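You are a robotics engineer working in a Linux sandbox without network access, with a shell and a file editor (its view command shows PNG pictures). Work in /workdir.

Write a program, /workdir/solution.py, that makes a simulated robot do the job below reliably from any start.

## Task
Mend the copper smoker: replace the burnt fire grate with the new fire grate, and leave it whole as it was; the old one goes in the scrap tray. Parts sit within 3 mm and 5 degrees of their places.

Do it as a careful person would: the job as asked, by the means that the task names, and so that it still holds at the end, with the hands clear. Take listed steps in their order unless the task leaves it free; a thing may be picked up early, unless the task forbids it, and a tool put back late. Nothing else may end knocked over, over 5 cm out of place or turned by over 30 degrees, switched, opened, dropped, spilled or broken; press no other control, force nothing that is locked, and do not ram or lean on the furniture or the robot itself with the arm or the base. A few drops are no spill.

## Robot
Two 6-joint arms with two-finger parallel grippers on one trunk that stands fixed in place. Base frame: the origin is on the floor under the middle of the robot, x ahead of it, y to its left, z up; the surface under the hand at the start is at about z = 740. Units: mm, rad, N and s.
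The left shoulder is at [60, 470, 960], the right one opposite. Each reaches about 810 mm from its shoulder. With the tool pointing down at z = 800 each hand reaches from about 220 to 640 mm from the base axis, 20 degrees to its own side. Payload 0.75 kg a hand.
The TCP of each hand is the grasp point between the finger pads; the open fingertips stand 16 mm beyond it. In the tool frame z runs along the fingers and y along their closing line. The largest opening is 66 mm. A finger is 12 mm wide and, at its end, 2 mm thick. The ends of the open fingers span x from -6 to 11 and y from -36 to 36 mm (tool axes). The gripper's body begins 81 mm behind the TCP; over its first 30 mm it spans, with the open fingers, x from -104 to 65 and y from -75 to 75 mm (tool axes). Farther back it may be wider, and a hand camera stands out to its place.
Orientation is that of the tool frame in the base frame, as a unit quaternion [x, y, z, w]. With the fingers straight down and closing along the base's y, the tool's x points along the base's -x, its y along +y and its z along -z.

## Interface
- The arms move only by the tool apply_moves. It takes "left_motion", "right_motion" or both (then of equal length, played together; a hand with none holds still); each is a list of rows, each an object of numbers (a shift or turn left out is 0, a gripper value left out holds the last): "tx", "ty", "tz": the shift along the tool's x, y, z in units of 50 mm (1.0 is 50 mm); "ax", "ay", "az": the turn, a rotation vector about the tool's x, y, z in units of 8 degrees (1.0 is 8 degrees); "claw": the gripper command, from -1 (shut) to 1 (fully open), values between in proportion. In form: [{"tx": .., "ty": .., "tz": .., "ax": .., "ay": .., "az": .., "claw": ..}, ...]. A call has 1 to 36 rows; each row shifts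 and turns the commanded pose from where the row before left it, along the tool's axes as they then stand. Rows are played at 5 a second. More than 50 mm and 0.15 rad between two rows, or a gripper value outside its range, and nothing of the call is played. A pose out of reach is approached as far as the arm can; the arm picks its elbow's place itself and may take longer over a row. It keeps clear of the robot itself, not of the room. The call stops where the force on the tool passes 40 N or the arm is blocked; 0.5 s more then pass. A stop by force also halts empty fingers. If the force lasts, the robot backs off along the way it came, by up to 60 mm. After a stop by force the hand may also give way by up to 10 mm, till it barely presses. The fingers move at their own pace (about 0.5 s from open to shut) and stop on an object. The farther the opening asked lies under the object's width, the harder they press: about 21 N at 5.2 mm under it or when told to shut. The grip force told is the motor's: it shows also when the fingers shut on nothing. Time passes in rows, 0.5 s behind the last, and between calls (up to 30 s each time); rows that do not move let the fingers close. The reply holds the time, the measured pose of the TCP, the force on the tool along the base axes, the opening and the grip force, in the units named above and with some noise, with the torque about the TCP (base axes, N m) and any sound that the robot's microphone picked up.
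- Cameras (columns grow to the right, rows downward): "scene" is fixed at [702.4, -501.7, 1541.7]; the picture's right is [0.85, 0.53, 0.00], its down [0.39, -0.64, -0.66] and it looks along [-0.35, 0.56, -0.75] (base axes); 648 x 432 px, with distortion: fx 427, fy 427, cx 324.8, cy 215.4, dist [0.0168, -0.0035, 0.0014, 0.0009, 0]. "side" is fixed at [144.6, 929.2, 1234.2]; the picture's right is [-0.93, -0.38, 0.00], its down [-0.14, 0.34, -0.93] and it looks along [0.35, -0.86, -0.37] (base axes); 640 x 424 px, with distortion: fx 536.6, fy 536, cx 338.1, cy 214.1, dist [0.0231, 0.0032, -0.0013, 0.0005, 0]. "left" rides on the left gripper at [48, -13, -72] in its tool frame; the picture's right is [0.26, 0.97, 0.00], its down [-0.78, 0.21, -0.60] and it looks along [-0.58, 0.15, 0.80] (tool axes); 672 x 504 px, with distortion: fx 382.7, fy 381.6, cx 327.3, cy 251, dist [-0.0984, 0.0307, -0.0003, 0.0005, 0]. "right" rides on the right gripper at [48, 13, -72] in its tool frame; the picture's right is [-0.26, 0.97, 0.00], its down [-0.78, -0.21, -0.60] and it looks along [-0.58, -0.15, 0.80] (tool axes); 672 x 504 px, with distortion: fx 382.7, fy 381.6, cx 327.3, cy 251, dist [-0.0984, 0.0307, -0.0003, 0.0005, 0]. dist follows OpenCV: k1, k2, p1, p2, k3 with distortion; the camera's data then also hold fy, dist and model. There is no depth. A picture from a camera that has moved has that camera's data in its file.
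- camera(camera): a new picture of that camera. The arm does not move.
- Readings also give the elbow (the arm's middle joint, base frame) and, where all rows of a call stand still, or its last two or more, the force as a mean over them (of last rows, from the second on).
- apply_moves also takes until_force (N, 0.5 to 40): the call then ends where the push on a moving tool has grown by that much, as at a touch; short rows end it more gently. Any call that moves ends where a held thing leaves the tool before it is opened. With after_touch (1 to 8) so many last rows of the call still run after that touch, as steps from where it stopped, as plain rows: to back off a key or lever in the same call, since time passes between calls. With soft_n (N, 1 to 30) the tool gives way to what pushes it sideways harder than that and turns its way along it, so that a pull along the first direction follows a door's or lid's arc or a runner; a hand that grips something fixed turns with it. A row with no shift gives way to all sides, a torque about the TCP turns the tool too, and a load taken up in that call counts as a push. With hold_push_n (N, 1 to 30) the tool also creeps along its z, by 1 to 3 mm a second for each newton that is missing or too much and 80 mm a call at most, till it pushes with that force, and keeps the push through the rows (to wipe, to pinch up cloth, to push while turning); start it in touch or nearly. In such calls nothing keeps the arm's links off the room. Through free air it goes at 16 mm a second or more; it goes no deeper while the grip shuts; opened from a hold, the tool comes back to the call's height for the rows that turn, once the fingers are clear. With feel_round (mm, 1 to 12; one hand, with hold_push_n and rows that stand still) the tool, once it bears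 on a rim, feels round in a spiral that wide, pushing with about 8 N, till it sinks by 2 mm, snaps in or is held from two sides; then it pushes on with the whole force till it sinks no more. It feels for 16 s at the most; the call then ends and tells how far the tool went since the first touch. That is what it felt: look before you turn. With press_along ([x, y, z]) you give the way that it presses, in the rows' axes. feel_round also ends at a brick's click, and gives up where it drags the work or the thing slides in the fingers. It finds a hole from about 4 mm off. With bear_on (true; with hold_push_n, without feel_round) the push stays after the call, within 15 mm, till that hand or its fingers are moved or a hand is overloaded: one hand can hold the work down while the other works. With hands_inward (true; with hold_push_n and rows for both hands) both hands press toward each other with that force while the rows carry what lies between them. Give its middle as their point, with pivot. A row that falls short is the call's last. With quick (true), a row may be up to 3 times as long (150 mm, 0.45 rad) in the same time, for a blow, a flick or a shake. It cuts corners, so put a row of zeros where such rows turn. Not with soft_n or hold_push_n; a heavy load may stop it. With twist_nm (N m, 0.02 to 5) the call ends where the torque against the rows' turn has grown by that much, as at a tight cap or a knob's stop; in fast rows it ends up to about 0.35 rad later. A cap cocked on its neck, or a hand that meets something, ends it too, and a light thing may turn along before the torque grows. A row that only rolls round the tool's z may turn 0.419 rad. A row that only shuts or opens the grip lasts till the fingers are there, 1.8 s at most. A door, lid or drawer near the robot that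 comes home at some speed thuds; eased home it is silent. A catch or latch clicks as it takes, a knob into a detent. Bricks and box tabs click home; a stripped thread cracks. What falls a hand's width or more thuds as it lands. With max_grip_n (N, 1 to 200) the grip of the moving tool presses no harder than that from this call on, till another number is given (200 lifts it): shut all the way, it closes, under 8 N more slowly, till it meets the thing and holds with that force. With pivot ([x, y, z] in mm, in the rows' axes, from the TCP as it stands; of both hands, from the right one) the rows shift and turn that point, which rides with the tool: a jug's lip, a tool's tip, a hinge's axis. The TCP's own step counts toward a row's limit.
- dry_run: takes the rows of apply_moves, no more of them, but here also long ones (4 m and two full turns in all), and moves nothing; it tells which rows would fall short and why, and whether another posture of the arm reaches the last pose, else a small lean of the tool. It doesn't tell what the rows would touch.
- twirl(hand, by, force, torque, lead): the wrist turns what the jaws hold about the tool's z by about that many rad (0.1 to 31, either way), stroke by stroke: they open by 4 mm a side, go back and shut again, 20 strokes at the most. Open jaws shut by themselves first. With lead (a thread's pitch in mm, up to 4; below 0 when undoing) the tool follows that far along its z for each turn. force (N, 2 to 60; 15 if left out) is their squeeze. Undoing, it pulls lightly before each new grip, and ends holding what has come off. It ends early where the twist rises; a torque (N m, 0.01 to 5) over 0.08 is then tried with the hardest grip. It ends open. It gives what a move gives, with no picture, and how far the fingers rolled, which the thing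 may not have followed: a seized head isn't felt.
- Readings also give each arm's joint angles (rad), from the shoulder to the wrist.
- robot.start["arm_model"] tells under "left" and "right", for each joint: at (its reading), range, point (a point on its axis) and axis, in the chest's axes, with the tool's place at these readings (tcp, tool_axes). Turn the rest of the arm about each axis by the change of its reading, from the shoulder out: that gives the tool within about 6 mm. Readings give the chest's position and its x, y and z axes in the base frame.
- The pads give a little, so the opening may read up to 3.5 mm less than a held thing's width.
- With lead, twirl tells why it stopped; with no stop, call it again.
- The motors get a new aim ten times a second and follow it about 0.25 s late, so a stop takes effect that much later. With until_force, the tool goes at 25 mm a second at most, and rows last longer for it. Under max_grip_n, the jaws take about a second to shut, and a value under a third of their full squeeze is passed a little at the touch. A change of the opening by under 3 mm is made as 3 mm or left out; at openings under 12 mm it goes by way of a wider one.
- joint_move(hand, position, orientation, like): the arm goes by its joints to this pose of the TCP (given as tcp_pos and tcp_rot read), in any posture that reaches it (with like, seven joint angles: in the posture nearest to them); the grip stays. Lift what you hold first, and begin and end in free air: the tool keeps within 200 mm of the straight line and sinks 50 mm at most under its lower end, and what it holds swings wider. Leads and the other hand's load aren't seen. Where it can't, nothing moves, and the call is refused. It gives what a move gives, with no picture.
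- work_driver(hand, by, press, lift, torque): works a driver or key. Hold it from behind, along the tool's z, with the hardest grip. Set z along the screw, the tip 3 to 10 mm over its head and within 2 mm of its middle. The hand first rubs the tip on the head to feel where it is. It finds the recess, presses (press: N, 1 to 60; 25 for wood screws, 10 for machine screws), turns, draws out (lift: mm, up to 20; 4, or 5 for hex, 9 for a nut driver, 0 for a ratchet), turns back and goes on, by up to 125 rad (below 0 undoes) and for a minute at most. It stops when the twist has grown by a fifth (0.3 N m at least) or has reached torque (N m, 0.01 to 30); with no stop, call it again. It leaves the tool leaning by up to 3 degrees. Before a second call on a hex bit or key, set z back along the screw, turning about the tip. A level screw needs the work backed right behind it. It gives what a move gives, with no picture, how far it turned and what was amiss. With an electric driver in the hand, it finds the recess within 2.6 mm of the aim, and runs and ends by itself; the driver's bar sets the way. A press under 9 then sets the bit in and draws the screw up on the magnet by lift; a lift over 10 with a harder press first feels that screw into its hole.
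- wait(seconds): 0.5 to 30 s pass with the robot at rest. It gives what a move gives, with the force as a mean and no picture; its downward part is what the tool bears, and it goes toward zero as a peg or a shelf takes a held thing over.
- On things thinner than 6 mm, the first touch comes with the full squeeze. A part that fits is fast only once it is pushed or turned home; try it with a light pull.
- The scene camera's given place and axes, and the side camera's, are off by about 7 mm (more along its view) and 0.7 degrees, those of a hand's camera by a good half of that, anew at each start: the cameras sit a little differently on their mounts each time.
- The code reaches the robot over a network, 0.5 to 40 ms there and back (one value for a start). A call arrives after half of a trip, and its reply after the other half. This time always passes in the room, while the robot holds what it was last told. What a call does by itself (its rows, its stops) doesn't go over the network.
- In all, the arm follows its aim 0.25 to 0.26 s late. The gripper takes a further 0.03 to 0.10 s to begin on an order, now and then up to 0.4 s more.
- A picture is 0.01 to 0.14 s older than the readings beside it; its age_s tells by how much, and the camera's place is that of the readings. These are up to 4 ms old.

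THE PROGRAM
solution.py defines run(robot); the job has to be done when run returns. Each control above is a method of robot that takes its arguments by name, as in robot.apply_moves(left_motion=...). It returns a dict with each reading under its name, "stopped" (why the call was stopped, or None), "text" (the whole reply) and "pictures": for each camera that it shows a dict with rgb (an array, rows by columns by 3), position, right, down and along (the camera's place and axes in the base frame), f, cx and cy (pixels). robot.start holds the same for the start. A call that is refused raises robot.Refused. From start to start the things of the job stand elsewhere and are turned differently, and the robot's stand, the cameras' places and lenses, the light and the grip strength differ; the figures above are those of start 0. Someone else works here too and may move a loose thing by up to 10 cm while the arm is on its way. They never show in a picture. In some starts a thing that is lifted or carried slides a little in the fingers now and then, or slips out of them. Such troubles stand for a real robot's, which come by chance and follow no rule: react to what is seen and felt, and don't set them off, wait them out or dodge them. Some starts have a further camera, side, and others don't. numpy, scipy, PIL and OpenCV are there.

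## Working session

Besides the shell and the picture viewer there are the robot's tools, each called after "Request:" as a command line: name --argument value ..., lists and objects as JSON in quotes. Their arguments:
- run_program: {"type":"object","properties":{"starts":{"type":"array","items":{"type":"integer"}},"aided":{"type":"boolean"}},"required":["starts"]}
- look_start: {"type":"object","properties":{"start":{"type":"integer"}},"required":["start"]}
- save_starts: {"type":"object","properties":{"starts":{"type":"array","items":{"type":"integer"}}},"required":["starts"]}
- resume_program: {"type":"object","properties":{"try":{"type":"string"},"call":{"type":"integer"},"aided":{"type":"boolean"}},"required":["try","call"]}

Start 0 reads:
clock: 0.0
left_tcp_pos: [426.4, 272.9, 1031.4]
left_tcp_rot: [0.001, 1.0, 0.003, -0.005]
left_ft_force: [0.3, 0.3, 0.4]
left_ft_torque: [-0.02, -0.01, 0.0]
left_gripper_width: 66.0
left_grasp_force: 0.0
left_joint angles: [0.494, 0.202, 0.0, 1.405, 0.0, 1.548, 0.492]
left_elbow: [163.9, 414.2, 1242.1]
right_tcp_pos: [345.4, -77.2, 1030.2]
right_tcp_rot: [-0.001, 1.0, -0.005, -0.004]
right_ft_force: [-0.4, 1.7, 0.2]
right_ft_torque: [-0.01, -0.02, 0.0]
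right_gripper_width: 66.0
right_grasp_force: 0.1
right_joint angles: [0.942, 0.473, 0.0, 0.997, 0.0, 1.684, 0.941]
right_elbow: [171.9, -315.9, 1200.2]
chest position: [0.2, -0.0, 959.9]
chest axes: [[1.0, 0.0, 0.0], [0.0, 1.0, 0.0], [0.0, 0.0, 1.0]]
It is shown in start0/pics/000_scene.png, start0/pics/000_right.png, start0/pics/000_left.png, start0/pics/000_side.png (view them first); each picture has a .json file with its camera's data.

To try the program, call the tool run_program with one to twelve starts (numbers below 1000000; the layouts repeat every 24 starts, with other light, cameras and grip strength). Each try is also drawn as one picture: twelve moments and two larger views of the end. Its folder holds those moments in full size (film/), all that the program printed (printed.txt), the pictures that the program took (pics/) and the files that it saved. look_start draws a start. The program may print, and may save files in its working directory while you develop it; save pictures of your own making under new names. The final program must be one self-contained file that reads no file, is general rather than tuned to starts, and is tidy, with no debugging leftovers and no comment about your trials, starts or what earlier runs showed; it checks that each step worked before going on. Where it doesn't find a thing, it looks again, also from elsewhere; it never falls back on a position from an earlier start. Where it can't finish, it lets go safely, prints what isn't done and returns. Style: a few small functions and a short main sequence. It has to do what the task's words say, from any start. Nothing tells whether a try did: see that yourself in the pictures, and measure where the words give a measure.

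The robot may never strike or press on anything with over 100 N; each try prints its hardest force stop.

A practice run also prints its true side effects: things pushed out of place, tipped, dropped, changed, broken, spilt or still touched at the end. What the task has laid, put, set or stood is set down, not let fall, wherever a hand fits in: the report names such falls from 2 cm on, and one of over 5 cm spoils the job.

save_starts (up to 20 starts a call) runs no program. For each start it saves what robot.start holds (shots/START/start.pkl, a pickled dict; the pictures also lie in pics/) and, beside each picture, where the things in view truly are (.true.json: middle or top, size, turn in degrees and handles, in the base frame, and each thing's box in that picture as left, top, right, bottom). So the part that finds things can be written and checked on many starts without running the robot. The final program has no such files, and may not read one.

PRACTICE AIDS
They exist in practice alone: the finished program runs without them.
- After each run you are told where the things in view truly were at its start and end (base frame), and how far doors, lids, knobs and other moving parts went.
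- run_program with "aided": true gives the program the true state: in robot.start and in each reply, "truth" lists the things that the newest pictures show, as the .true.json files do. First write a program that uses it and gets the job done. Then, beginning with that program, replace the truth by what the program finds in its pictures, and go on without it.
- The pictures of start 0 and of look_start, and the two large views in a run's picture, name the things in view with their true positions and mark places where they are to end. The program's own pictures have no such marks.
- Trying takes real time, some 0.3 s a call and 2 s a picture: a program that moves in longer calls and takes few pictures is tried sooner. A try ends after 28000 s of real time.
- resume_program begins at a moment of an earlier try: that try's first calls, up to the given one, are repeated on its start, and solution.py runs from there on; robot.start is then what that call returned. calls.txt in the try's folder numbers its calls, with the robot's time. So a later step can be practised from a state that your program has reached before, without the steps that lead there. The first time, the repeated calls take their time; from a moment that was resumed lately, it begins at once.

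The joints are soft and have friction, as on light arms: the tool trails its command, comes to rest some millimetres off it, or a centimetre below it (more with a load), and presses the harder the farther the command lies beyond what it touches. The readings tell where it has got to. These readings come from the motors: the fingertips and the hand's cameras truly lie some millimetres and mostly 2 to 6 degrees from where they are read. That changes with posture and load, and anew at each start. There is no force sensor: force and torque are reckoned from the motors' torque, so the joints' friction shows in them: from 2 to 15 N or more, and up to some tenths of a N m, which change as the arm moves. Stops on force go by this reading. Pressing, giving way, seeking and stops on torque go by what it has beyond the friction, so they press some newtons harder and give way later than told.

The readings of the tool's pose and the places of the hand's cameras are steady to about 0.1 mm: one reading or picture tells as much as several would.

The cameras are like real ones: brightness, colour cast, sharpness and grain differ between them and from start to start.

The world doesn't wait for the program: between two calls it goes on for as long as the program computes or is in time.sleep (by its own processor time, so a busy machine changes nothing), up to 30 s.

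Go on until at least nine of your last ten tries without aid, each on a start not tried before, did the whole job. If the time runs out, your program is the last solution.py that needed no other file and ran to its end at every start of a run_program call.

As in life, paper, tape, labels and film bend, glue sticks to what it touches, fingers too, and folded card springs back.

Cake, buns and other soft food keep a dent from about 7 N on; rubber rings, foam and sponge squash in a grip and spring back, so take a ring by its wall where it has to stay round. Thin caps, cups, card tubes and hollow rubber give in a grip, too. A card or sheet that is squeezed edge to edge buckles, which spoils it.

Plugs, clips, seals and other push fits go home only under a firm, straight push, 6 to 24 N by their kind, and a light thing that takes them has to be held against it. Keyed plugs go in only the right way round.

```bash
cd /workdir; ls -laR . | head -50; for f in start0/pics/*.json; do echo $f; cat $f; echo; done; nproc; free -g; python3 -V; pip list 2>/dev/null
```

```text
.:
total 16
drwxr-xr-x  4 agent agent 4096 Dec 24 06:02 .
drwxr-xr-x 22 root  root  4096 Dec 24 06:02 ..
drwxr-xr-x  2 agent agent 4096 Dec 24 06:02 pics
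drwxr-xr-x  3 agent agent 4096 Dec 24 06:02 start0

./pics:
total 8
drwxr-xr-x 2 agent agent 4096 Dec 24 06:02 .
drwxr-xr-x 4 agent agent 4096 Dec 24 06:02 ..

./start0:
total 12
drwxr-xr-x 3 agent agent 4096 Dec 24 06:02 .
drwxr-xr-x 4 agent agent 4096 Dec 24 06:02 ..
drwxr-xr-x 2 agent agent 4096 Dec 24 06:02 pics

./start0/pics:
total 1696
drwxr-xr-x 2 agent agent   4096 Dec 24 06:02 .
drwxr-xr-x 3 agent agent   4096 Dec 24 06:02 ..
-rw-r--r-- 1 agent agent    274 Jan  1  1970 000_left.json
-rw-r--r-- 1 agent agent 481243 Jan  1  1970 000_left.png
-rw-r--r-- 1 agent agent    275 Jan  1  1970 000_right.json
-rw-r--r-- 1 agent agent 486379 Jan  1  1970 000_right.png
-rw-r--r-- 1 agent agent    273 Jan  1  1970 000_scene.json
-rw-r--r-- 1 agent agent 381730 Jan  1  1970 000_scene.png
-rw-r--r-- 1 agent agent    275 Jan  1  1970 000_side.json
-rw-r--r-- 1 agent agent 352378 Jan  1  1970 000_side.png
start0/pics/000_left.json
{"position": [378.2, 260.4, 1104.5], "right": [-0.2544, 0.9671, 0.0082], "down": [0.782, 0.2006, 0.5902], "along": [0.5691, 0.1565, -0.8073], "f": 382.7, "cx": 327.3, "cy": 251.0, "fy": 381.6, "dist": [-0.0984, 0.0307, -0.0003, 0.0005, 0], "model": "radial", "age_s": 0.019}
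start0/pics/000_right.json
{"position": [297.5, -63.9, 1102.6], "right": [0.2557, 0.9667, -0.0125], "down": [0.78, -0.1987, 0.5935], "along": [0.5712, -0.1616, -0.8048], "f": 382.7, "cx": 327.3, "cy": 251.0, "fy": 381.6, "dist": [-0.0984, 0.0307, -0.0003, 0.0005, 0], "model": "radial", "age_s": 0.021}
start0/pics/000_scene.json
{"position": [702.4, -501.7, 1541.7], "right": [0.8508, 0.5256, 0.0], "down": [0.3937, -0.6372, -0.6625], "along": [-0.3482, 0.5637, -0.749], "f": 427.0, "cx": 324.8, "cy": 215.4, "fy": 427.0, "dist": [0.0168, -0.0035, 0.0014, 0.0009, 0], "model": "radial", "age_s": 0.028}
start0/pics/000_side.json
{"position": [144.6, 929.2, 1234.2], "right": [-0.9268, -0.3755, 0.0], "down": [-0.1395, 0.3443, -0.9284], "along": [0.3486, -0.8605, -0.3715], "f": 536.6, "cx": 338.1, "cy": 214.1, "fy": 536.0, "dist": [0.0231, 0.0032, -0.0013, 0.0005, 0], "model": "radial", "age_s": 0.016}
2
               total        used        free      shared  buff/cache   available
Mem:               3           0           3           0           0           3
Swap:              0           0           0
Python 3.13.15
```

View /workdir/start0/pics/000_scene.png

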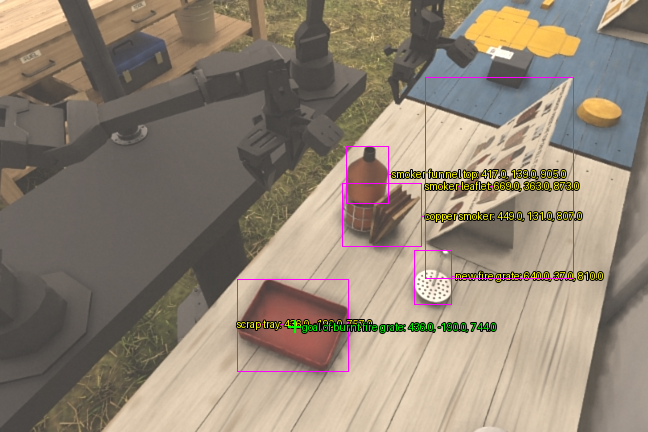

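View /workdir/start0/pics/000_right.png

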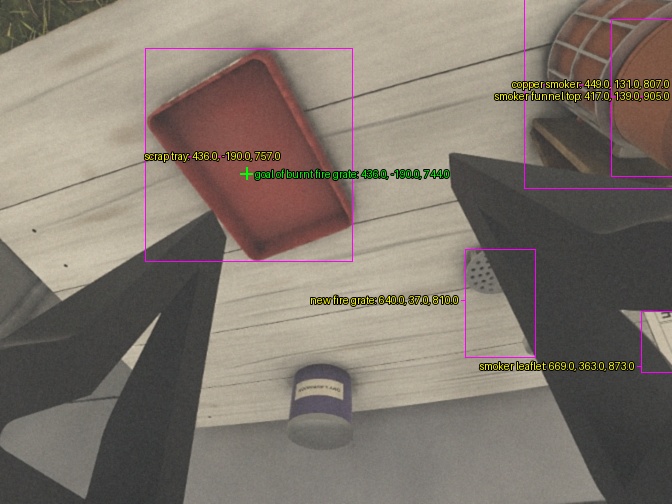

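View /workdir/start0/pics/000_left.png

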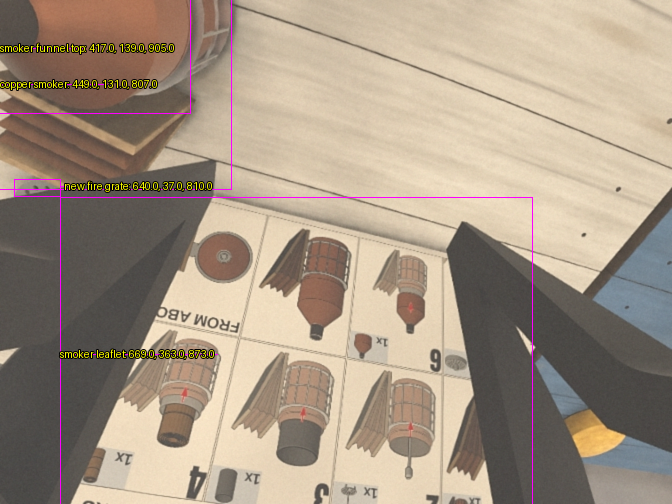

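View /workdir/start0/pics/000_side.png

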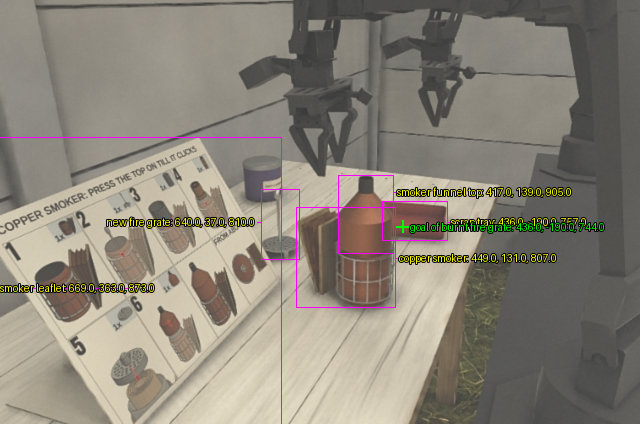

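Request:
save_starts --starts '[0,1,2,3,4,5,6,7,8,9,10,11,12,13,14,15,16,17,18,19]'

```text
shots/0: start.pkl, pics/000_scene.true.json, pics/000_right.true.json, pics/000_left.true.json, pics/000_side.true.json
shots/1: start.pkl, pics/000_scene.true.json, pics/000_right.true.json, pics/000_left.true.json, pics/000_side.true.json
shots/2: start.pkl, pics/000_scene.true.json, pics/000_right.true.json, pics/000_left.true.json, pics/000_side.true.json
shots/3: start.pkl, pics/000_scene.true.json, pics/000_right.true.json, pics/000_left.true.json, pics/000_side.true.json
shots/4: start.pkl, pics/000_scene.true.json, pics/000_right.true.json, pics/000_left.true.json, pics/000_side.true.json
shots/5: start.pkl, pics/000_scene.true.json, pics/000_right.true.json, pics/000_left.true.json, pics/000_side.true.json
shots/6: start.pkl, pics/000_scene.true.json, pics/000_right.true.json, pics/000_left.true.json, pics/000_side.true.json
shots/7: start.pkl, pics/000_scene.true.json, pics/000_right.true.json, pics/000_left.true.json, pics/000_side.true.json
shots/8: start.pkl, pics/000_scene.true.json, pics/000_right.true.json, pics/000_left.true.json, pics/000_side.true.json
shots/9: start.pkl, pics/000_scene.true.json, pics/000_right.true.json, pics/000_left.true.json, pics/000_side.true.json
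shots/10: start.pkl, pics/000_scene.true.json, pics/000_right.true.json, pics/000_left.true.json, pics/000_side.true.json
shots/11: start.pkl, pics/000_scene.true.json, pics/000_right.true.json, pics/000_left.true.json, pics/000_side.true.json
shots/12: start.pkl, pics/000_scene.true.json, pics/000_right.true.json, pics/000_left.true.json, pics/000_side.true.json
shots/13: start.pkl, pics/000_scene.true.json, pics/000_right.true.json, pics/000_left.true.json, pics/000_side.true.json
shots/14: start.pkl, pics/000_scene.true.json, pics/000_right.true.json, pics/000_left.true.json, pics/000_side.true.json
shots/15: start.pkl, pics/000_scene.true.json, pics/000_right.true.json, pics/000_left.true.json, pics/000_side.true.json
shots/16: start.pkl, pics/000_scene.true.json, pics/000_right.true.json, pics/000_left.true.json, pics/000_side.true.json
shots/17: start.pkl, pics/000_scene.true.json, pics/000_right.true.json, pics/000_left.true.json, pics/000_side.true.json
shots/18: start.pkl, pics/000_scene.true.json, pics/000_right.true.json, pics/000_left.true.json, pics/000_side.true.json
shots/19: start.pkl, pics/000_scene.true.json, pics/000_right.true.json, pics/000_left.true.json, pics/000_side.true.json
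```

```bash
cd /workdir; ls -R shots | head -40; for f in shots/0/pics/*.true.json; do echo $f; cat $f; echo; done; python3 -c "
import numpy, scipy, cv2, PIL; print(numpy.__version__, scipy.__version__, cv2.__version__, PIL.__version__)"; python3 -c "import matplotlib"; python3 -c "import torch"; python3 -c "import sklearn"; which gcc g++ cc
```

```text
shots:
0
1
10
11
12
13
14
15
16
17
18
19
2
3
4
5
6
7
8
9

shots/0:
pics
start.pkl

shots/0/pics:
000_left.json
000_left.png
000_left.true.json
000_right.json
000_right.png
000_right.true.json
000_scene.json
000_scene.png
000_scene.true.json
000_side.json
000_side.png
000_side.true.json

shots/0/pics/000_left.true.json
{"time_s": 0.0, "things": [{"name": "copper smoker", "centre": [449.0, 131.0, 807.0], "size": [169.0, 102.0, 135.0], "yaw": -14.0, "tilt": 0, "foot_top_z": [740.0, 875.0], "box": [-16, -17, 231, 189]}, {"name": "new fire grate", "centre": [640.0, 37.0, 810.0], "size": [78.0, 78.0, 140.0], "yaw": -177.0, "tilt": 0, "foot_top_z": [740.0, 880.0], "box": [14, 179, 60, 196]}, {"name": "smoker funnel top", "centre": [417.0, 139.0, 905.0], "size": [91.0, 91.0, 114.0], "yaw": -14.0, "tilt": 0, "foot_top_z": [848.0, 962.0], "box": [-21, -16, 190, 113]}, {"name": "scrap tray", "top": [436.0, -190.0, 744.0], "size": [120.0, 180.0], "yaw": -81.0}, {"name": "scrap tray", "centre": [436.0, -190.0, 757.0], "size": [130.0, 190.0, 35.0], "yaw": -81.0, "tilt": 0, "foot_top_z": [740.0, 775.0]}, {"name": "smoker leaflet", "centre": [669.0, 363.0, 873.0], "size": [420.0, 193.0, 265.0], "yaw": -88.0, "tilt": 0, "foot_top_z": [740.0, 1005.0], "box": [60, 197, 532, 515]}]}
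shots/0/pics/000_right.true.json
{"time_s": 0.0, "things": [{"name": "copper smoker", "centre": [449.0, 131.0, 807.0], "size": [169.0, 102.0, 135.0], "yaw": -14.0, "tilt": 0, "foot_top_z": [740.0, 875.0], "box": [524, -14, 678, 188]}, {"name": "new fire grate", "centre": [640.0, 37.0, 810.0], "size": [78.0, 78.0, 140.0], "yaw": -177.0, "tilt": 0, "foot_top_z": [740.0, 880.0], "box": [465, 249, 535, 357]}, {"name": "smoker funnel top", "centre": [417.0, 139.0, 905.0], "size": [91.0, 91.0, 114.0], "yaw": -14.0, "tilt": 0, "foot_top_z": [848.0, 962.0], "box": [611, 19, 678, 176]}, {"name": "scrap tray", "top": [436.0, -190.0, 744.0], "size": [120.0, 180.0], "yaw": -81.0}, {"name": "scrap tray", "centre": [436.0, -190.0, 757.0], "size": [130.0, 190.0, 35.0], "yaw": -81.0, "tilt": 0, "foot_top_z": [740.0, 775.0], "box": [145, 48, 352, 261]}, {"name": "smoker leaflet", "centre": [669.0, 363.0, 873.0], "size": [420.0, 193.0, 265.0], "yaw": -88.0, "tilt": 0, "foot_top_z": [740.0, 1005.0], "box": [641, 311, 678, 372]}]}
shots/0/pics/000_scene.true.json
{"time_s": 0.0, "things": [{"name": "copper smoker", "centre": [449.0, 131.0, 807.0], "size": [169.0, 102.0, 135.0], "yaw": -14.0, "tilt": 0, "foot_top_z": [740.0, 875.0], "box": [342, 183, 421, 246]}, {"name": "new fire grate", "centre": [640.0, 37.0, 810.0], "size": [78.0, 78.0, 140.0], "yaw": -177.0, "tilt": 0, "foot_top_z": [740.0, 880.0], "box": [414, 250, 451, 304]}, {"name": "smoker funnel top", "centre": [417.0, 139.0, 905.0], "size": [91.0, 91.0, 114.0], "yaw": -14.0, "tilt": 0, "foot_top_z": [848.0, 962.0], "box": [346, 146, 388, 203]}, {"name": "scrap tray", "top": [436.0, -190.0, 744.0], "size": [120.0, 180.0], "yaw": -81.0}, {"name": "scrap tray", "centre": [436.0, -190.0, 757.0], "size": [130.0, 190.0, 35.0], "yaw": -81.0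, "tilt": 0, "foot_top_z": [740.0, 775.0], "box": [237, 279, 348, 371]}, {"name": "smoker leaflet", "centre": [669.0, 363.0, 873.0], "size": [420.0, 193.0, 265.0], "yaw": -88.0, "tilt": 0, "foot_top_z": [740.0, 1005.0], "box": [425, 77, 573, 278]}]}
shots/0/pics/000_side.true.json
{"time_s": 0.0, "things": [{"name": "copper smoker", "centre": [449.0, 131.0, 807.0], "size": [169.0, 102.0, 135.0], "yaw": -14.0, "tilt": 0, "foot_top_z": [740.0, 875.0], "box": [296, 207, 395, 307]}, {"name": "new fire grate", "centre": [640.0, 37.0, 810.0], "size": [78.0, 78.0, 140.0], "yaw": -177.0, "tilt": 0, "foot_top_z": [740.0, 880.0], "box": [261, 189, 299, 259]}, {"name": "smoker funnel top", "centre": [417.0, 139.0, 905.0], "size": [91.0, 91.0, 114.0], "yaw": -14.0, "tilt": 0, "foot_top_z": [848.0, 962.0], "box": [338, 175, 393, 253]}, {"name": "scrap tray", "top": [436.0, -190.0, 744.0], "size": [120.0, 180.0], "yaw": -81.0}, {"name": "scrap tray", "centre": [436.0, -190.0, 757.0], "size": [130.0, 190.0, 35.0], "yaw": -81.0, "tilt": 0, "foot_top_z": [740.0, 775.0], "box": [382, 201, 447, 240]}, {"name": "smoker leaflet", "centre": [669.0, 363.0, 873.0], "size": [420.0, 193.0, 265.0], "yaw": -88.0, "tilt": 0, "foot_top_z": [740.0, 1005.0], "box": [-3, 137, 281, 439]}]}
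2.3.5 1.16.1 4.12.0 12.3.0Traceback (most recent call last):
  File "<string>", line 1, in <module>
    import matplotlib
ModuleNotFoundError: No module named 'matplotlib'
Traceback (most recent call last):
  File "<string>", line 1, in <module>
    import torch
ModuleNotFoundError: No module named 'torch'
Traceback (most recent call last):
  File "<string>", line 1, in <module>
    import sklearn
ModuleNotFoundError: No module named 'sklearn'
which: no gcc in (/usr/local/sbin:/usr/local/bin:/usr/sbin:/usr/bin:/sbin:/bin)
which: no g++ in (/usr/local/sbin:/usr/local/bin:/usr/sbin:/usr/bin:/sbin:/bin)
which: no cc in (/usr/local/sbin:/usr/local/bin:/usr/sbin:/usr/bin:/sbin:/bin)
```

Request:
save_starts --starts '[20,21,22,23,24,25,26,27,28,29,30,31,32,33,34,35,36,37,38,39]'

```text
shots/20: start.pkl, pics/000_scene.true.json, pics/000_right.true.json, pics/000_left.true.json, pics/000_side.true.json
shots/21: start.pkl, pics/000_scene.true.json, pics/000_right.true.json, pics/000_left.true.json, pics/000_side.true.json
shots/22: start.pkl, pics/000_scene.true.json, pics/000_right.true.json, pics/000_left.true.json, pics/000_side.true.json
shots/23: start.pkl, pics/000_scene.true.json, pics/000_right.true.json, pics/000_left.true.json, pics/000_side.true.json
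shots/24: start.pkl, pics/000_scene.true.json, pics/000_right.true.json, pics/000_left.true.json, pics/000_side.true.json
shots/25: start.pkl, pics/000_scene.true.json, pics/000_right.true.json, pics/000_left.true.json, pics/000_side.true.json
shots/26: start.pkl, pics/000_scene.true.json, pics/000_right.true.json, pics/000_left.true.json, pics/000_side.true.json
shots/27: start.pkl, pics/000_scene.true.json, pics/000_right.true.json, pics/000_left.true.json, pics/000_side.true.json
shots/28: start.pkl, pics/000_scene.true.json, pics/000_right.true.json, pics/000_left.true.json, pics/000_side.true.json
shots/29: start.pkl, pics/000_scene.true.json, pics/000_right.true.json, pics/000_left.true.json, pics/000_side.true.json
shots/30: start.pkl, pics/000_scene.true.json, pics/000_right.true.json, pics/000_left.true.json, pics/000_side.true.json
shots/31: start.pkl, pics/000_scene.true.json, pics/000_right.true.json, pics/000_left.true.json, pics/000_side.true.json
shots/32: start.pkl, pics/000_scene.true.json, pics/000_right.true.json, pics/000_left.true.json, pics/000_side.true.json
shots/33: start.pkl, pics/000_scene.true.json, pics/000_right.true.json, pics/000_left.true.json, pics/000_side.true.json
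shots/34: start.pkl, pics/000_scene.true.json, pics/000_right.true.json, pics/000_left.true.json, pics/000_side.true.json
shots/35: start.pkl, pics/000_scene.true.json, pics/000_right.true.json, pics/000_left.true.json, pics/000_side.true.json
shots/36: start.pkl, pics/000_scene.true.json, pics/000_right.true.json, pics/000_left.true.json, pics/000_side.true.json
shots/37: start.pkl, pics/000_scene.true.json, pics/000_right.true.json, pics/000_left.true.json, pics/000_side.true.json
shots/38: start.pkl, pics/000_scene.true.json, pics/000_right.true.json, pics/000_left.true.json, pics/000_side.true.json
shots/39: start.pkl, pics/000_scene.true.json, pics/000_right.true.json, pics/000_left.true.json, pics/000_side.true.json
```

```bash
cd /workdir; cat > summ.py <<'E'
import pickle, json, glob, sys
import numpy as np
for s in sorted(int(x.split('/')[1]) for x in glob.glob('shots/*')):
    d=pickle.load(open(f'shots/{s}/start.pkl','rb'))
    T={}
    for f in glob.glob(f'shots/{s}/pics/*.true.json'):
        for t in json.load(open(f))['things']:
            if 'centre' in t: T[t['name']]=t
    print(s, list(d['pictures']), 'L',d['left_tcp_pos'],'R',d['right_tcp_pos'], 'scene', d['pictures']['scene']['position'])
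    for n,t in T.items(): print('    ',n,t['centre'],t['size'],t['yaw'],t['foot_top_z'])
E
python3 summ.py | head -170; python3 -c "
import pickle
d=pickle.load(open('shots/0/start.pkl','rb'))
for k,v in d.items():
    if k=='pictures':
        for c,p in v.items(): print(c,{a:(b if a!='rgb' else b.shape) for a,b in p.items()})
    else: print(k,v)
"
```

```text
0 ['scene', 'right', 'left', 'side'] L [426.4, 272.9, 1031.4] R [345.4, -77.2, 1030.2] scene [ 702.4 -501.7 1541.7]
     copper smoker [449.0, 131.0, 807.0] [169.0, 102.0, 135.0] -14.0 [740.0, 875.0]
     new fire grate [640.0, 37.0, 810.0] [78.0, 78.0, 140.0] -177.0 [740.0, 880.0]
     smoker funnel top [417.0, 139.0, 905.0] [91.0, 91.0, 114.0] -14.0 [848.0, 962.0]
     scrap tray [436.0, -190.0, 757.0] [130.0, 190.0, 35.0] -81.0 [740.0, 775.0]
     smoker leaflet [669.0, 363.0, 873.0] [420.0, 193.0, 265.0] -88.0 [740.0, 1005.0]
1 ['scene', 'right', 'left', 'side'] L [385.3, 357.5, 1060.0] R [353.6, -16.9, 1028.8] scene [  38.9  906.9 1498.6]
     copper smoker [465.0, 276.0, 807.0] [169.0, 102.0, 135.0] -37.0 [740.0, 875.0]
     new fire grate [363.0, 82.0, 810.0] [78.0, 78.0, 140.0] 118.0 [740.0, 880.0]
     spark screen [438.0, 296.0, 898.0] [64.0, 62.0, 28.0] -37.0 [884.0, 912.0]
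     smoker funnel top [438.0, 296.0, 905.0] [91.0, 91.0, 114.0] -37.0 [848.0, 962.0]
     scrap tray [488.0, -165.0, 757.0] [130.0, 190.0, 35.0] -54.0 [740.0, 775.0]
     smoker leaflet [684.0, 472.0, 873.0] [420.0, 193.0, 265.0] -89.0 [740.0, 1005.0]
2 ['scene', 'right', 'left', 'side'] L [282.2, 214.6, 1142.7] R [286.5, -47.0, 1090.0] scene [ 363.3 1133.5 1963.8]
     copper smoker [356.0, 168.0, 807.0] [169.0, 102.0, 135.0] 46.0 [740.0, 875.0]
     new fire grate [577.0, 206.0, 810.0] [78.0, 78.0, 140.0] -117.0 [740.0, 880.0]
     fuel cartridge [333.0, 144.0, 829.0] [56.0, 56.0, 130.0] 46.0 [764.0, 894.0]
     spark screen [333.0, 144.0, 898.0] [64.0, 62.0, 28.0] 46.0 [884.0, 912.0]
     smoker funnel top [333.0, 144.0, 905.0] [91.0, 91.0, 114.0] 46.0 [848.0, 962.0]
     scrap tray [384.0, -132.0, 757.0] [130.0, 190.0, 35.0] -77.0 [740.0, 775.0]
3 ['scene', 'right', 'left', 'side'] L [358.1, 216.9, 1031.8] R [334.8, -114.8, 1031.2] scene [-1088.6 -1049.6  2228.2]
     copper smoker [405.0, 123.0, 807.0] [169.0, 102.0, 135.0] -14.0 [740.0, 875.0]
     new fire grate [388.0, -60.0, 810.0] [78.0, 78.0, 140.0] -149.0 [740.0, 880.0]
     spark screen [372.0, 131.0, 898.0] [64.0, 62.0, 28.0] -14.0 [884.0, 912.0]
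     smoker funnel top [372.0, 131.0, 905.0] [91.0, 91.0, 114.0] -14.0 [848.0, 962.0]
     smoker leaflet [693.0, 230.0, 873.0] [420.0, 193.0, 265.0] -98.0 [740.0, 1005.0]
     scrap tray [540.0, -308.0, 757.0] [130.0, 190.0, 35.0] -73.0 [740.0, 775.0]
4 ['scene', 'right', 'left', 'side'] L [343.8, 238.5, 1093.5] R [351.6, -45.1, 1029.4] scene [ -86.8  874.  1423.4]
     copper smoker [406.0, 158.0, 807.0] [169.0, 102.0, 135.0] 0.0 [740.0, 875.0]
     new fire grate [424.0, -2.0, 810.0] [78.0, 78.0, 140.0] 3.0 [740.0, 880.0]
     fuel cartridge [373.0, 158.0, 829.0] [56.0, 56.0, 130.0] 0.0 [764.0, 894.0]
     spark screen [373.0, 158.0, 898.0] [64.0, 62.0, 28.0] 0.0 [884.0, 912.0]
     smoker funnel top [373.0, 158.0, 905.0] [91.0, 91.0, 114.0] 0.0 [848.0, 962.0]
     scrap tray [434.0, -273.0, 757.0] [130.0, 190.0, 35.0] -98.0 [740.0, 775.0]
5 ['scene', 'right', 'left', 'side'] L [330.4, 255.5, 1079.3] R [341.1, -94.5, 1030.8] scene [-102.8 -403.6 1719.5]
     copper smoker [342.0, 122.0, 807.0] [169.0, 102.0, 135.0] -51.0 [740.0, 875.0]
     new fire grate [501.0, 194.0, 810.0] [78.0, 78.0, 140.0] -69.0 [740.0, 880.0]
     fuel cartridge [321.0, 148.0, 829.0] [56.0, 56.0, 130.0] -51.0 [764.0, 894.0]
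     spark screen [321.0, 148.0, 898.0] [64.0, 62.0, 28.0] -51.0 [884.0, 912.0]
     smoker funnel top [321.0, 148.0, 905.0] [91.0, 91.0, 114.0] -51.0 [848.0, 962.0]
     scrap tray [538.0, -242.0, 757.0] [130.0, 190.0, 35.0] -118.0 [740.0, 775.0]
     smoker leaflet [602.0, 491.0, 873.0] [420.0, 193.0, 265.0] -87.0 [740.0, 1005.0]
6 ['scene', 'right', 'left', 'side'] L [309.3, 173.2, 1059.7] R [348.2, -61.9, 1030.1] scene [ 688.5  650.8 1656.5]
     copper smoker [400.0, 132.0, 807.0] [169.0, 102.0, 135.0] -38.0 [740.0, 875.0]
     new fire grate [490.0, -107.0, 810.0] [78.0, 78.0, 140.0] 9.0 [740.0, 880.0]
     spark screen [373.0, 153.0, 898.0] [64.0, 62.0, 28.0] -38.0 [884.0, 912.0]
     smoker funnel top [373.0, 153.0, 905.0] [91.0, 91.0, 114.0] -38.0 [848.0, 962.0]
     scrap tray [489.0, -317.0, 757.0] [130.0, 190.0, 35.0] -63.0 [740.0, 775.0]
7 ['scene', 'right', 'left', 'side'] L [339.8, 328.8, 1068.2] R [288.1, -31.4, 1074.8] scene [ 195.5 -633.7 1575.6]
     copper smoker [476.0, 207.0, 807.0] [169.0, 102.0, 135.0] -8.0 [740.0, 875.0]
     new fire grate [585.0, -100.0, 810.0] [78.0, 78.0, 140.0] 134.0 [740.0, 880.0]
     smoker funnel top [443.0, 211.0, 905.0] [91.0, 91.0, 114.0] -8.0 [848.0, 962.0]
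     scrap tray [391.0, -290.0, 757.0] [130.0, 190.0, 35.0] -76.0 [740.0, 775.0]
     smoker leaflet [699.0, 218.0, 873.0] [420.0, 193.0, 265.0] -92.0 [740.0, 1005.0]
8 ['scene', 'right', 'left', 'side'] L [324.5, 143.1, 1059.6] R [278.8, -80.1, 1069.4] scene [ 122.5  844.1 1631.7]
     copper smoker [393.0, 102.0, 807.0] [169.0, 102.0, 135.0] 1.0 [740.0, 875.0]
     new fire grate [389.0, -124.0, 810.0] [78.0, 78.0, 140.0] -93.0 [740.0, 880.0]
     fuel cartridge [360.0, 101.0, 829.0] [56.0, 56.0, 130.0] 1.0 [764.0, 894.0]
     spark screen [360.0, 101.0, 898.0] [64.0, 62.0, 28.0] 1.0 [884.0, 912.0]
     smoker funnel top [360.0, 101.0, 905.0] [91.0, 91.0, 114.0] 1.0 [848.0, 962.0]
9 ['scene', 'right', 'left', 'side'] L [307.5, 738.0, 1071.1] R [341.2, -92.2, 1030.8] scene [-286.7  853.5 1986.6]
     copper smoker [477.0, 93.0, 807.0] [169.0, 102.0, 135.0] -28.0 [740.0, 875.0]
     new fire grate [420.0, -101.0, 810.0] [78.0, 78.0, 140.0] 51.0 [740.0, 880.0]
     smoker funnel top [447.0, 108.0, 905.0] [91.0, 91.0, 114.0] -28.0 [848.0, 962.0]
     scrap tray [459.0, -267.0, 757.0] [130.0, 190.0, 35.0] -100.0 [740.0, 775.0]
     label feeder [431.0, 980.0, 777.0] [120.0, 118.0, 75.0] -90.0 [740.0, 815.0]
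10 ['scene', 'right', 'left', 'side'] L [320.8, 150.6, 1031.0] R [341.7, -92.4, 1030.5] scene [ 165.6  824.5 1569.2]
     copper smoker [526.0, 95.0, 807.0] [169.0, 102.0, 135.0] -11.0 [740.0, 875.0]
     new fire grate [310.0, -28.0, 810.0] [78.0, 78.0, 140.0] -52.0 [740.0, 880.0]
     smoker funnel top [493.0, 102.0, 905.0] [91.0, 91.0, 114.0] -11.0 [848.0, 962.0]
     scrap tray [447.0, -269.0, 757.0] [130.0, 190.0, 35.0] -95.0 [740.0, 775.0]
11 ['scene', 'right', 'left', 'side'] L [361.0, 211.4, 1062.3] R [338.9, -103.0, 1031.4] scene [ 719.3 -520.1 2052.8]
     copper smoker [468.0, 89.0, 807.0] [169.0, 102.0, 135.0] -23.0 [740.0, 875.0]
     new fire grate [460.0, -55.0, 810.0] [78.0, 78.0, 140.0] -13.0 [740.0, 880.0]
     smoker funnel top [437.0, 102.0, 905.0] [91.0, 91.0, 114.0] -23.0 [848.0, 962.0]
     scrap tray [414.0, -223.0, 757.0] [130.0, 190.0, 35.0] -75.0 [740.0, 775.0]
     smoker leaflet [589.0, 505.0, 873.0] [420.0, 193.0, 265.0] -107.0 [740.0, 1005.0]
12 ['scene', 'right', 'left', 'side'] L [329.4, 131.4, 1031.6] R [322.5, -145.6, 1058.7] scene [ 279.5 -553.3 1551.2]
     copper smoker [445.0, 57.0, 807.0] [169.0, 102.0, 135.0] -49.0 [740.0, 875.0]
     new fire grate [615.0, 24.0, 810.0] [78.0, 78.0, 140.0] 158.0 [740.0, 880.0]
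     smoker funnel top [423.0, 82.0, 905.0] [91.0, 91.0, 114.0] -49.0 [848.0, 962.0]
     scrap tray [510.0, -170.0, 757.0] [130.0, 190.0, 35.0] -114.0 [740.0, 775.0]
13 ['scene', 'right', 'left', 'side'] L [342.6, 348.7, 1098.3] R [289.5, 9.3, 1029.7] scene [ 762.8  889.9 1805.4]
     copper smoker [369.0, 215.0, 807.0] [169.0, 102.0, 135.0] -23.0 [740.0, 875.0]
     new fire grate [359.0, -7.0, 810.0] [78.0, 78.0, 140.0] 26.0 [740.0, 880.0]
     spark screen [338.0, 228.0, 898.0] [64.0, 62.0, 28.0] -23.0 [884.0, 912.0]
     smoker funnel top [338.0, 228.0, 905.0] [91.0, 91.0, 114.0] -23.0 [848.0, 962.0]
     scrap tray [477.0, -265.0, 757.0] [130.0, 190.0, 35.0] -106.0 [740.0, 775.0]
     smoker leaflet [686.0, 265.0, 873.0] [420.0, 193.0, 265.0] -81.0 [740.0, 1005.0]
14 ['scene', 'right', 'left', 'side'] L [347.3, 234.3, 1086.1] R [281.1, -72.5, 1063.1] scene [ 531.1 1209.5 1728.8]
     copper smoker [442.0, 125.0, 807.0] [169.0, 102.0, 135.0] 25.0 [740.0, 875.0]
     new fire grate [391.0, -102.0, 810.0] [78.0, 78.0, 140.0] 66.0 [740.0, 880.0]
     smoker funnel top [412.0, 110.0, 905.0] [91.0, 91.0, 114.0] 25.0 [848.0, 962.0]
     scrap tray [496.0, -255.0, 757.0] [130.0, 190.0, 35.0] -86.0 [740.0, 775.0]
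15 ['scene', 'right', 'left', 'side'] L [277.5, 84.6, 1091.3] R [322.2, -147.6, 1030.9] scene [-153.8  446.5 1621.6]
     copper smoker [428.0, 56.0, 807.0] [169.0, 102.0, 135.0] 15.0 [740.0, 875.0]
     new fire grate [534.0, -170.0, 810.0] [78.0, 78.0, 140.0] 17.0 [740.0, 880.0]
     smoker funnel top [396.0, 48.0, 905.0] [91.0, 91.0, 114.0] 15.0 [848.0, 962.0]
     scrap tray [446.0, -405.0, 757.0] [130.0, 190.0, 35.0] -93.0 [740.0, 775.0]
16 ['scene', 'right', 'left', 'side'] L [304.0, 182.3, 1127.0] R [342.3, -91.2, 1031.2] scene [ 194.3  577.5 1695.2]
     copper smoker [454.0, 116.0, 807.0] [169.0, 102.0, 135.0] -16.0 [740.0, 875.0]
     new fire grate [573.0, -71.0, 810.0] [78.0, 78.0, 140.0] -171.0 [740.0, 880.0]
     smoker funnel top [422.0, 125.0, 905.0] [91.0, 91.0, 114.0] -16.0 [848.0, 962.0]
     scrap tray [422.0, -335.0, 757.0] [130.0, 190.0, 35.0] -62.0 [740.0, 775.0]
17 ['scene', 'right', 'left', 'side'] L [382.0, 338.6, 1110.1] R [289.0, -27.6, 1087.5] scene [-654.7 -777.3 1995.2]
     copper smoker [372.0, 154.0, 807.0] [169.0, 102.0, 135.0] -5.0 [740.0, 875.0]
     new fire grate [252.0, -3.0, 810.0] [78.0, 78.0, 140.0] 174.0 [740.0, 880.0]
     smoker funnel top [339.0, 157.0, 905.0] [91.0, 91.0, 114.0] -5.0 [848.0, 962.0]
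     scrap tray [387.0, -143.0, 757.0] [130.0, 190.0, 35.0] -94.0 [740.0, 775.0]
     smoker leaflet [527.0, 553.0, 873.0] [420.0, 193.0, 265.0] -100.0 [740.0, 1005.0]
18 ['scene', 'right', 'left', 'side'] L [311.6, 341.9, 1089.9] R [289.7, 0.2, 1029.6] scene [ 479.7  969.2 1391.9]
     copper smoker [444.0, 216.0, 807.0] [169.0, 102.0, 135.0] -26.0 [740.0, 875.0]
     new fire grate [597.0, 40.0, 810.0] [78.0, 78.0, 140.0] 45.0 [740.0, 880.0]
     smoker funnel top [413.0, 230.0, 905.0] [91.0, 91.0, 114.0] -26.0 [848.0, 962.0]
     scrap tray [411.0, -15.0, 757.0] [130.0, 190.0, 35.0] -169.0 [740.0, 775.0]
19 ['scene', 'right', 'left', 'side'] L [376.9, 239.3, 1031.7] R [351.7, -40.3, 1029.3] scene [ -48.3  469.1 1677.5]
     copper smoker [375.0, 137.0, 807.0] [169.0, 102.0, 135.0] 21.0 [740.0, 875.0]
     new fire grate [370.0, 0.0, 810.0] [78.0, 78.0, 140.0] -89.0 [740.0, 880.0]
     smoker funnel top [344.0, 125.0, 905.0] [91.0, 91.0, 114.0] 21.0 [848.0, 962.0]
     scrap tray [399.0, -235.0, 757.0] [130.0, 190.0, 35.0] -103.0 [740.0, 775.0]
     smoker leaflet [667.0, 268.0, 873.0] [420.0, 193.0, 265.0] -90.0 [740.0, 1005.0]
20 ['scene', 'right', 'left', 'side'] L [363.5, 206.3, 1032.0] R [278.1, -84.4, 1090.7] scene [ 270.  -745.2 1559.8]
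     copper smoker [439.0, 83.0, 807.0] [169.0, 102.0, 135.0] -39.0 [740.0, 875.0]
     new fire grate [612.0, -31.0, 810.0] [78.0, 78.0, 140.0] -99.0 [740.0, 880.0]
     smoker funnel top [413.0, 104.0, 905.0] [91.0, 91.0, 114.0] -39.0 [848.0, 962.0]
     smoker leaflet [686.0, 291.0, 873.0] [420.0, 193.0, 265.0] -85.0 [740.0, 1005.0]
21 ['scene', 'right', 'left', 'side'] L [309.1, 282.1, 1149.0] R [353.6, -20.0, 1029.5] scene [  71.5  872.2 1540.2]
     copper smoker [453.0, 227.0, 807.0] [169.0, 102.0, 135.0] 10.0 [740.0, 875.0]
     new fire grate [481.0, 65.0, 810.0] [78.0, 78.0, 140.0] 37.0 [740.0, 880.0]
     spark screen [419.0, 221.0, 898.0] [64.0, 62.0, 28.0] 10.0 [884.0, 912.0]
     smoker funnel top [419.0, 221.0, 905.0] [91.0, 91.0, 114.0] 10.0 [848.0, 962.0]
     scrap tray [395.0, -151.0, 757.0] [130.0, 190.0, 35.0] -124.0 [740.0, 775.0]
22 ['scene', 'right', 'left', 'side'] L [339.8, 298.9, 1091.2] R [353.0, -29.4, 1029.4] scene [ -742.  -1274.2  2212.4]
     copper smoker [318.0, 121.0, 807.0] [169.0, 102.0, 135.0] -75.0 [740.0, 875.0]
     new fire grate [558.0, -11.0, 810.0] [78.0, 78.0, 140.0] -88.0 [740.0, 880.0]
     smoker funnel top [309.0, 153.0, 905.0] [91.0, 91.0, 114.0] -75.0 [848.0, 962.0]
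     scrap tray [365.0, -189.0, 757.0] [130.0, 190.0, 35.0] 74.0 [740.0, 775.0]
     smoker leaflet [527.0, 346.0, 873.0] [420.0, 193.0, 265.0] -94.0 [740.0, 1005.0]
     dry lavender tin [690.0, -200.0, 790.0] [102.0, 102.0, 100.0] -102.0 [740.0, 840.0]
23 ['scene', 'right', 'left', 'side'] L [325.6, 139.4, 1030.9] R [313.0, -166.7, 1091.2] scene [ 742.4 1108.3 1725.9]
     copper smoker [425.0, 55.0, 807.0] [169.0, 102.0, 135.0] 5.0 [740.0, 875.0]
     new fire grate [434.0, -157.0, 810.0] [78.0, 78.0, 140.0] -68.0 [740.0, 880.0]
     smoker funnel top [391.0, 52.0, 905.0] [91.0, 91.0, 114.0] 5.0 [848.0, 962.0]
     scrap tray [458.0, -358.0, 757.0] [130.0, 190.0, 35.0] -80.0 [740.0, 775.0]
24 ['scene', 'right', 'left', 'side'] L [345.2, 236.8, 1070.5] R [339.8, -99.0, 1030.4] scene [ 703.5 -731.3 1825.2]
     copper smoker [449.0, 131.0, 807.0] [169.0, 102.0, 135.0] -14.0 [740.0, 875.0]
     new fire grate [640.0, 37.0, 810.0] [78.0, 78.0, 140.0] -177.0 [740.0, 880.0]
     smoker funnel top [417.0, 139.0, 905.0] [91.0, 91.0, 114.0] -14.0 [848.0, 962.0]
     scrap tray [436.0, -189.0, 757.0] [130.0, 190.0, 35.0] -81.0 [740.0, 775.0]
     smoker leaflet [669.0, 363.0, 873.0] [420.0, 193.0, 265.0] -88.0 [740.0, 1005.0]
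25 ['scene', 'right', 'left', 'side'] L [307.1, 284.2, 1152.5] R [290.0, 5.9, 1028.9] scene [ -58.7  865.7 1480. ]
     copper smoker [465.0, 276.0, 807.0] [169.0, 102.0, 135.0] -37.0 [740.0, 875.0]
     new fire grate [363.0, 82.0, 810.0] [78.0, 78.0, 140.0] 118.0 [740.0, 880.0]
     smoker funnel top [438.0, 296.0, 905.0] [91.0, 91.0, 114.0] -37.0 [848.0, 962.0]
     scrap tray [488.0, -165.0, 757.0] [130.0, 190.0, 35.0] -54.0 [740.0, 775.0]
26 ['scene', 'right', 'left', 'side'] L [337.8, 305.3, 1128.8] R [351.4, -42.7, 1029.7] scene [  -3.2  789.5 1702. ]
     copper smoker [356.0, 168.0, 807.0] [169.0, 102.0, 135.0] 46.0 [740.0, 875.0]
     new fire grate [577.0, 206.0, 810.0] [78.0, 78.0, 140.0] -117.0 [740.0, 880.0]
     smoker funnel top [333.0, 144.0, 905.0] [91.0, 91.0, 114.0] 46.0 [848.0, 962.0]
     scrap tray [384.0, -132.0, 757.0] [130.0, 190.0, 35.0] -77.0 [740.0, 775.0]
27 ['scene', 'right', 'left', 'side'] L [319.1, 153.5, 1031.4] R [347.8, -65.7, 1029.7] scene [ 372.  1092.7 1676.9]
     copper smoker [405.0, 123.0, 807.0] [169.0, 102.0, 135.0] -14.0 [740.0, 875.0]
     new fire grate [388.0, -60.0, 810.0] [78.0, 78.0, 140.0] -149.0 [740.0, 880.0]
     spark screen [372.0, 131.0, 898.0] [64.0, 62.0, 28.0] -14.0 [884.0, 912.0]
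     smoker funnel top [372.0, 131.0, 905.0] [91.0, 91.0, 114.0] -14.0 [848.0, 962.0]
     scrap tray [540.0, -308.0, 757.0] [130.0, 190.0, 35.0] -73.0 [740.0, 775.0]
     smoker leaflet [693.0, 230.0, 873.0] [420.0, 193.0, 265.0] -98.0 [740.0, 1005.0]
28 ['scene', 'right', 'left', 'side'] L [298.8, 190.6, 1109.7] R [285.5, -50.2, 1051.2] scene [ -77.7  977.8 1892.2]
     copper smoker [406.0, 158.0, 807.0] [169.0, 102.0, 135.0] 0.0 [740.0, 875.0]
     new fire grate [424.0, -2.0, 810.0] [78.0, 78.0, 140.0] 3.0 [740.0, 880.0]
stopped None
text clock: 0.0
left_tcp_pos: [426.4, 272.9, 1031.4]
left_tcp_rot: [0.001, 1.0, 0.003, -0.005]
left_ft_force: [0.3, 0.3, 0.4]
left_ft_torque: [-0.02, -0.01, 0.0]
left_gripper_width: 66.0
left_grasp_force: 0.0
left_joint angles: [0.494, 0.202, 0.0, 1.405, 0.0, 1.548, 0.492]
left_elbow: [163.9, 414.2, 1242.1]
right_tcp_pos: [345.4, -77.2, 1030.2]
right_tcp_rot: [-0.001, 1.0, -0.005, -0.004]
right_ft_force: [-0.4, 1.7, 0.2]
right_ft_torque: [-0.01, -0.02, 0.0]
right_gripper_width: 66.0
right_grasp_force: 0.1
right_joint angles: [0.942, 0.473, 0.0, 0.997, 0.0, 1.684, 0.941]
right_elbow: [171.9, -315.9, 1200.2]
chest position: [0.2, -0.0, 959.9]
chest axes: [[1.0, 0.0, 0.0], [0.0, 1.0, 0.0], [0.0, 0.0, 1.0]]
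clock 0.0
left_tcp_pos [426.4, 272.9, 1031.4]
left_tcp_rot [0.001, 1.0, 0.003, -0.005]
left_ft_force [0.3, 0.3, 0.4]
left_ft_torque [-0.02, -0.01, 0.0]
left_gripper_width 66.0
left_grasp_force 0.0
left_joint angles [0.494, 0.202, 0.0, 1.405, 0.0, 1.548, 0.492]
left_elbow [163.9, 414.2, 1242.1]
right_tcp_pos [345.4, -77.2, 1030.2]
right_tcp_rot [-0.001, 1.0, -0.005, -0.004]
right_ft_force [-0.4, 1.7, 0.2]
right_ft_torque [-0.01, -0.02, 0.0]
right_gripper_width 66.0
right_grasp_force 0.1
right_joint angles [0.942, 0.473, 0.0, 0.997, 0.0, 1.684, 0.941]
right_elbow [171.9, -315.9, 1200.2]
chest position [0.2, -0.0, 959.9]
chest axes [[1.0, 0.0, 0.0], [0.0, 1.0, 0.0], [0.0, 0.0, 1.0]]
scene {'position': array([ 702.4, -501.7, 1541.7]), 'right': array([0.8508, 0.5256, 0.    ]), 'down': array([ 0.3937, -0.6372, -0.6625]), 'along': array([-0.3482,  0.5637, -0.749 ]), 'f': 427.0, 'cx': 324.8, 'cy': 215.4, 'fy': 427.0, 'dist': array([ 0.0168, -0.0035,  0.0014,  0.0009,  0.    ]), 'model': 'radial', 'age_s': 0.028, 'rgb': (432, 648, 3)}
right {'position': array([ 297.5,  -63.9, 1102.6]), 'right': array([ 0.2557,  0.9667, -0.0125]), 'down': array([ 0.78  , -0.1987,  0.5935]), 'along': array([ 0.5712, -0.1616, -0.8048]), 'f': 382.7, 'cx': 327.3, 'cy': 251.0, 'fy': 381.6, 'dist': array([-0.0984,  0.0307, -0.0003,  0.0005,  0.    ]), 'model': 'radial', 'age_s': 0.021, 'rgb': (504, 672, 3)}
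left {'position': array([ 378.2,  260.4, 1104.5]), 'right': array([-0.2544,  0.9671,  0.0082]), 'down': array([0.782 , 0.2006, 0.5902]), 'along': array([ 0.5691,  0.1565, -0.8073]), 'f': 382.7, 'cx': 327.3, 'cy': 251.0, 'fy': 381.6, 'dist': array([-0.0984,  0.0307, -0.0003,  0.0005,  0.    ]), 'model': 'radial', 'age_s': 0.019, 'rgb': (504, 672, 3)}
side {'position': array([ 144.6,  929.2, 1234.2]), 'right': array([-0.9268, -0.3755,  0.    ]), 'down': array([-0.1395,  0.3443, -0.9284]), 'along': array([ 0.3486, -0.8605, -0.3715]), 'f': 536.6, 'cx': 338.1, 'cy': 214.1, 'fy': 536.0, 'dist': array([ 0.0231,  0.0032, -0.0013,  0.0005,  0.    ]), 'model': 'radial', 'age_s': 0.016, 'rgb': (424, 640, 3)}
arm_model {'left': {'at': [0.4934, 0.20228, 0.0, 1.40464, 0.00035, 1.54793, 0.49148], 'range': [[-3.05433, 3.05433], [-1.81514, 1.22173], [0.0, 0.0], [0.03491, 3.10669], [-3.05433, 3.05433], [-1.8326, 2.19911], [-3.05433, 3.05433]], 'point': [[60.0, 470.0, -48.0], [60.0, 470.0, 0.0], [60.0, 470.0, 0.0], [164.4, 413.8, 281.9], [340.5, 319.2, 274.7], [428.5, 271.8, 271.1], [427.3, 272.5, 166.4]], 'axis': [[0.0, 0.0, -1.0], [0.4736, 0.8807, 0.0], [0.0, 0.0, 0.0], [0.4736, 0.8807, 0.0], [-0.8802, 0.4733, 0.0361], [0.4736, 0.8807, -0.0004], [0.0118, -0.0059, 0.9999]], 'slides': [False, False, False, False, False, False, False], 'tcp': [426.2, 273.0, 71.4], 'tool_axes': [[-0.9999, 0.001, 0.011], [0.0011, 1.0, 0.0059], [-0.011, 0.0059, -0.9999]]}, 'right': {'at': [0.94248, 0.47368, 0.0, 0.99658, 0.00052, 1.68512, 0.94091], 'range': [[-3.05433, 3.05433], [-1.81514, 1.22173], [0.0, 0.0], [0.03491, 3.10669], [-3.05433, 3.05433], [-1.8326, 2.19911], [-3.05433, 3.05433]], 'point': [[60.0, -470.0, -48.1], [60.0, -470.0, 0.0], [60.0, -470.0, 0.0], [171.6, -316.4, 239.8], [288.5, -155.4, 259.9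], [347.0, -74.9, 269.9], [346.1, -76.0, 165.2]], 'axis': [[0.0, 0.0, 1.0], [-0.8091, 0.5877, 0.0], [0.0, 0.0, 0.0], [-0.8091, 0.5877, 0.0], [0.5848, 0.805, 0.1004], [-0.8091, 0.5877, 0.0005], [-0.0085, -0.0108, -0.9999]], 'slides': [False, False, False, False, False, False, False], 'tcp': [345.4, -77.1, 70.2], 'tool_axes': [[-1.0, -0.0009, 0.0077], [-0.001, 0.9999, -0.0108], [-0.0077, -0.0108, -0.9999]]}}
```

```bash
cd /workdir; cat > mont.py <<'E'
import sys, numpy as np
from PIL import Image, ImageDraw
def mont(files, out, cols=3, w=640, labels=None):
    ims=[Image.open(f).convert('RGB') if isinstance(f,str) else Image.fromarray(f) for f in files]
    h=int(w*0.75)
    rows=(len(ims)+cols-1)//cols
    M=Image.new('RGB',(cols*w,rows*h))
    d=ImageDraw.Draw(M)
    for i,im in enumerate(ims):
        s=min(w/im.width,h/im.height)
        im=im.resize((int(im.width*s),int(im.height*s)),Image.LANCZOS)
        M.paste(im,((i%cols)*w,(i//cols)*h))
        lab=labels[i] if labels else (files[i] if isinstance(files[i],str) else str(i))
        d.text(((i%cols)*w+3,(i//cols)*h+3),str(lab)[-40:],fill=(255,255,0))
    M.save(out)
if __name__=='__main__':
    mont(sys.argv[4:],sys.argv[1],int(sys.argv[2]),int(sys.argv[3]))
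E
mkdir -p v; python3 mont.py v/scene_a.png 4 500 $(for s in 0 1 2 3 4 5 6 7 8 9 10 11; do echo shots/$s/pics/000_scene.png; done); python3 mont.py v/side_a.png 4 500 $(for s in 0 1 2 3 4 5 6 7 8 9 10 11; do echo shots/$s/pics/000_side.png; done);  python3 mont.py v/left_a.png 4 500 $(for s in 0 1 2 3 4 5 6 7 8 9 10 11; do echo shots/$s/pics/000_left.png; done)
```

```text
(no output)
```

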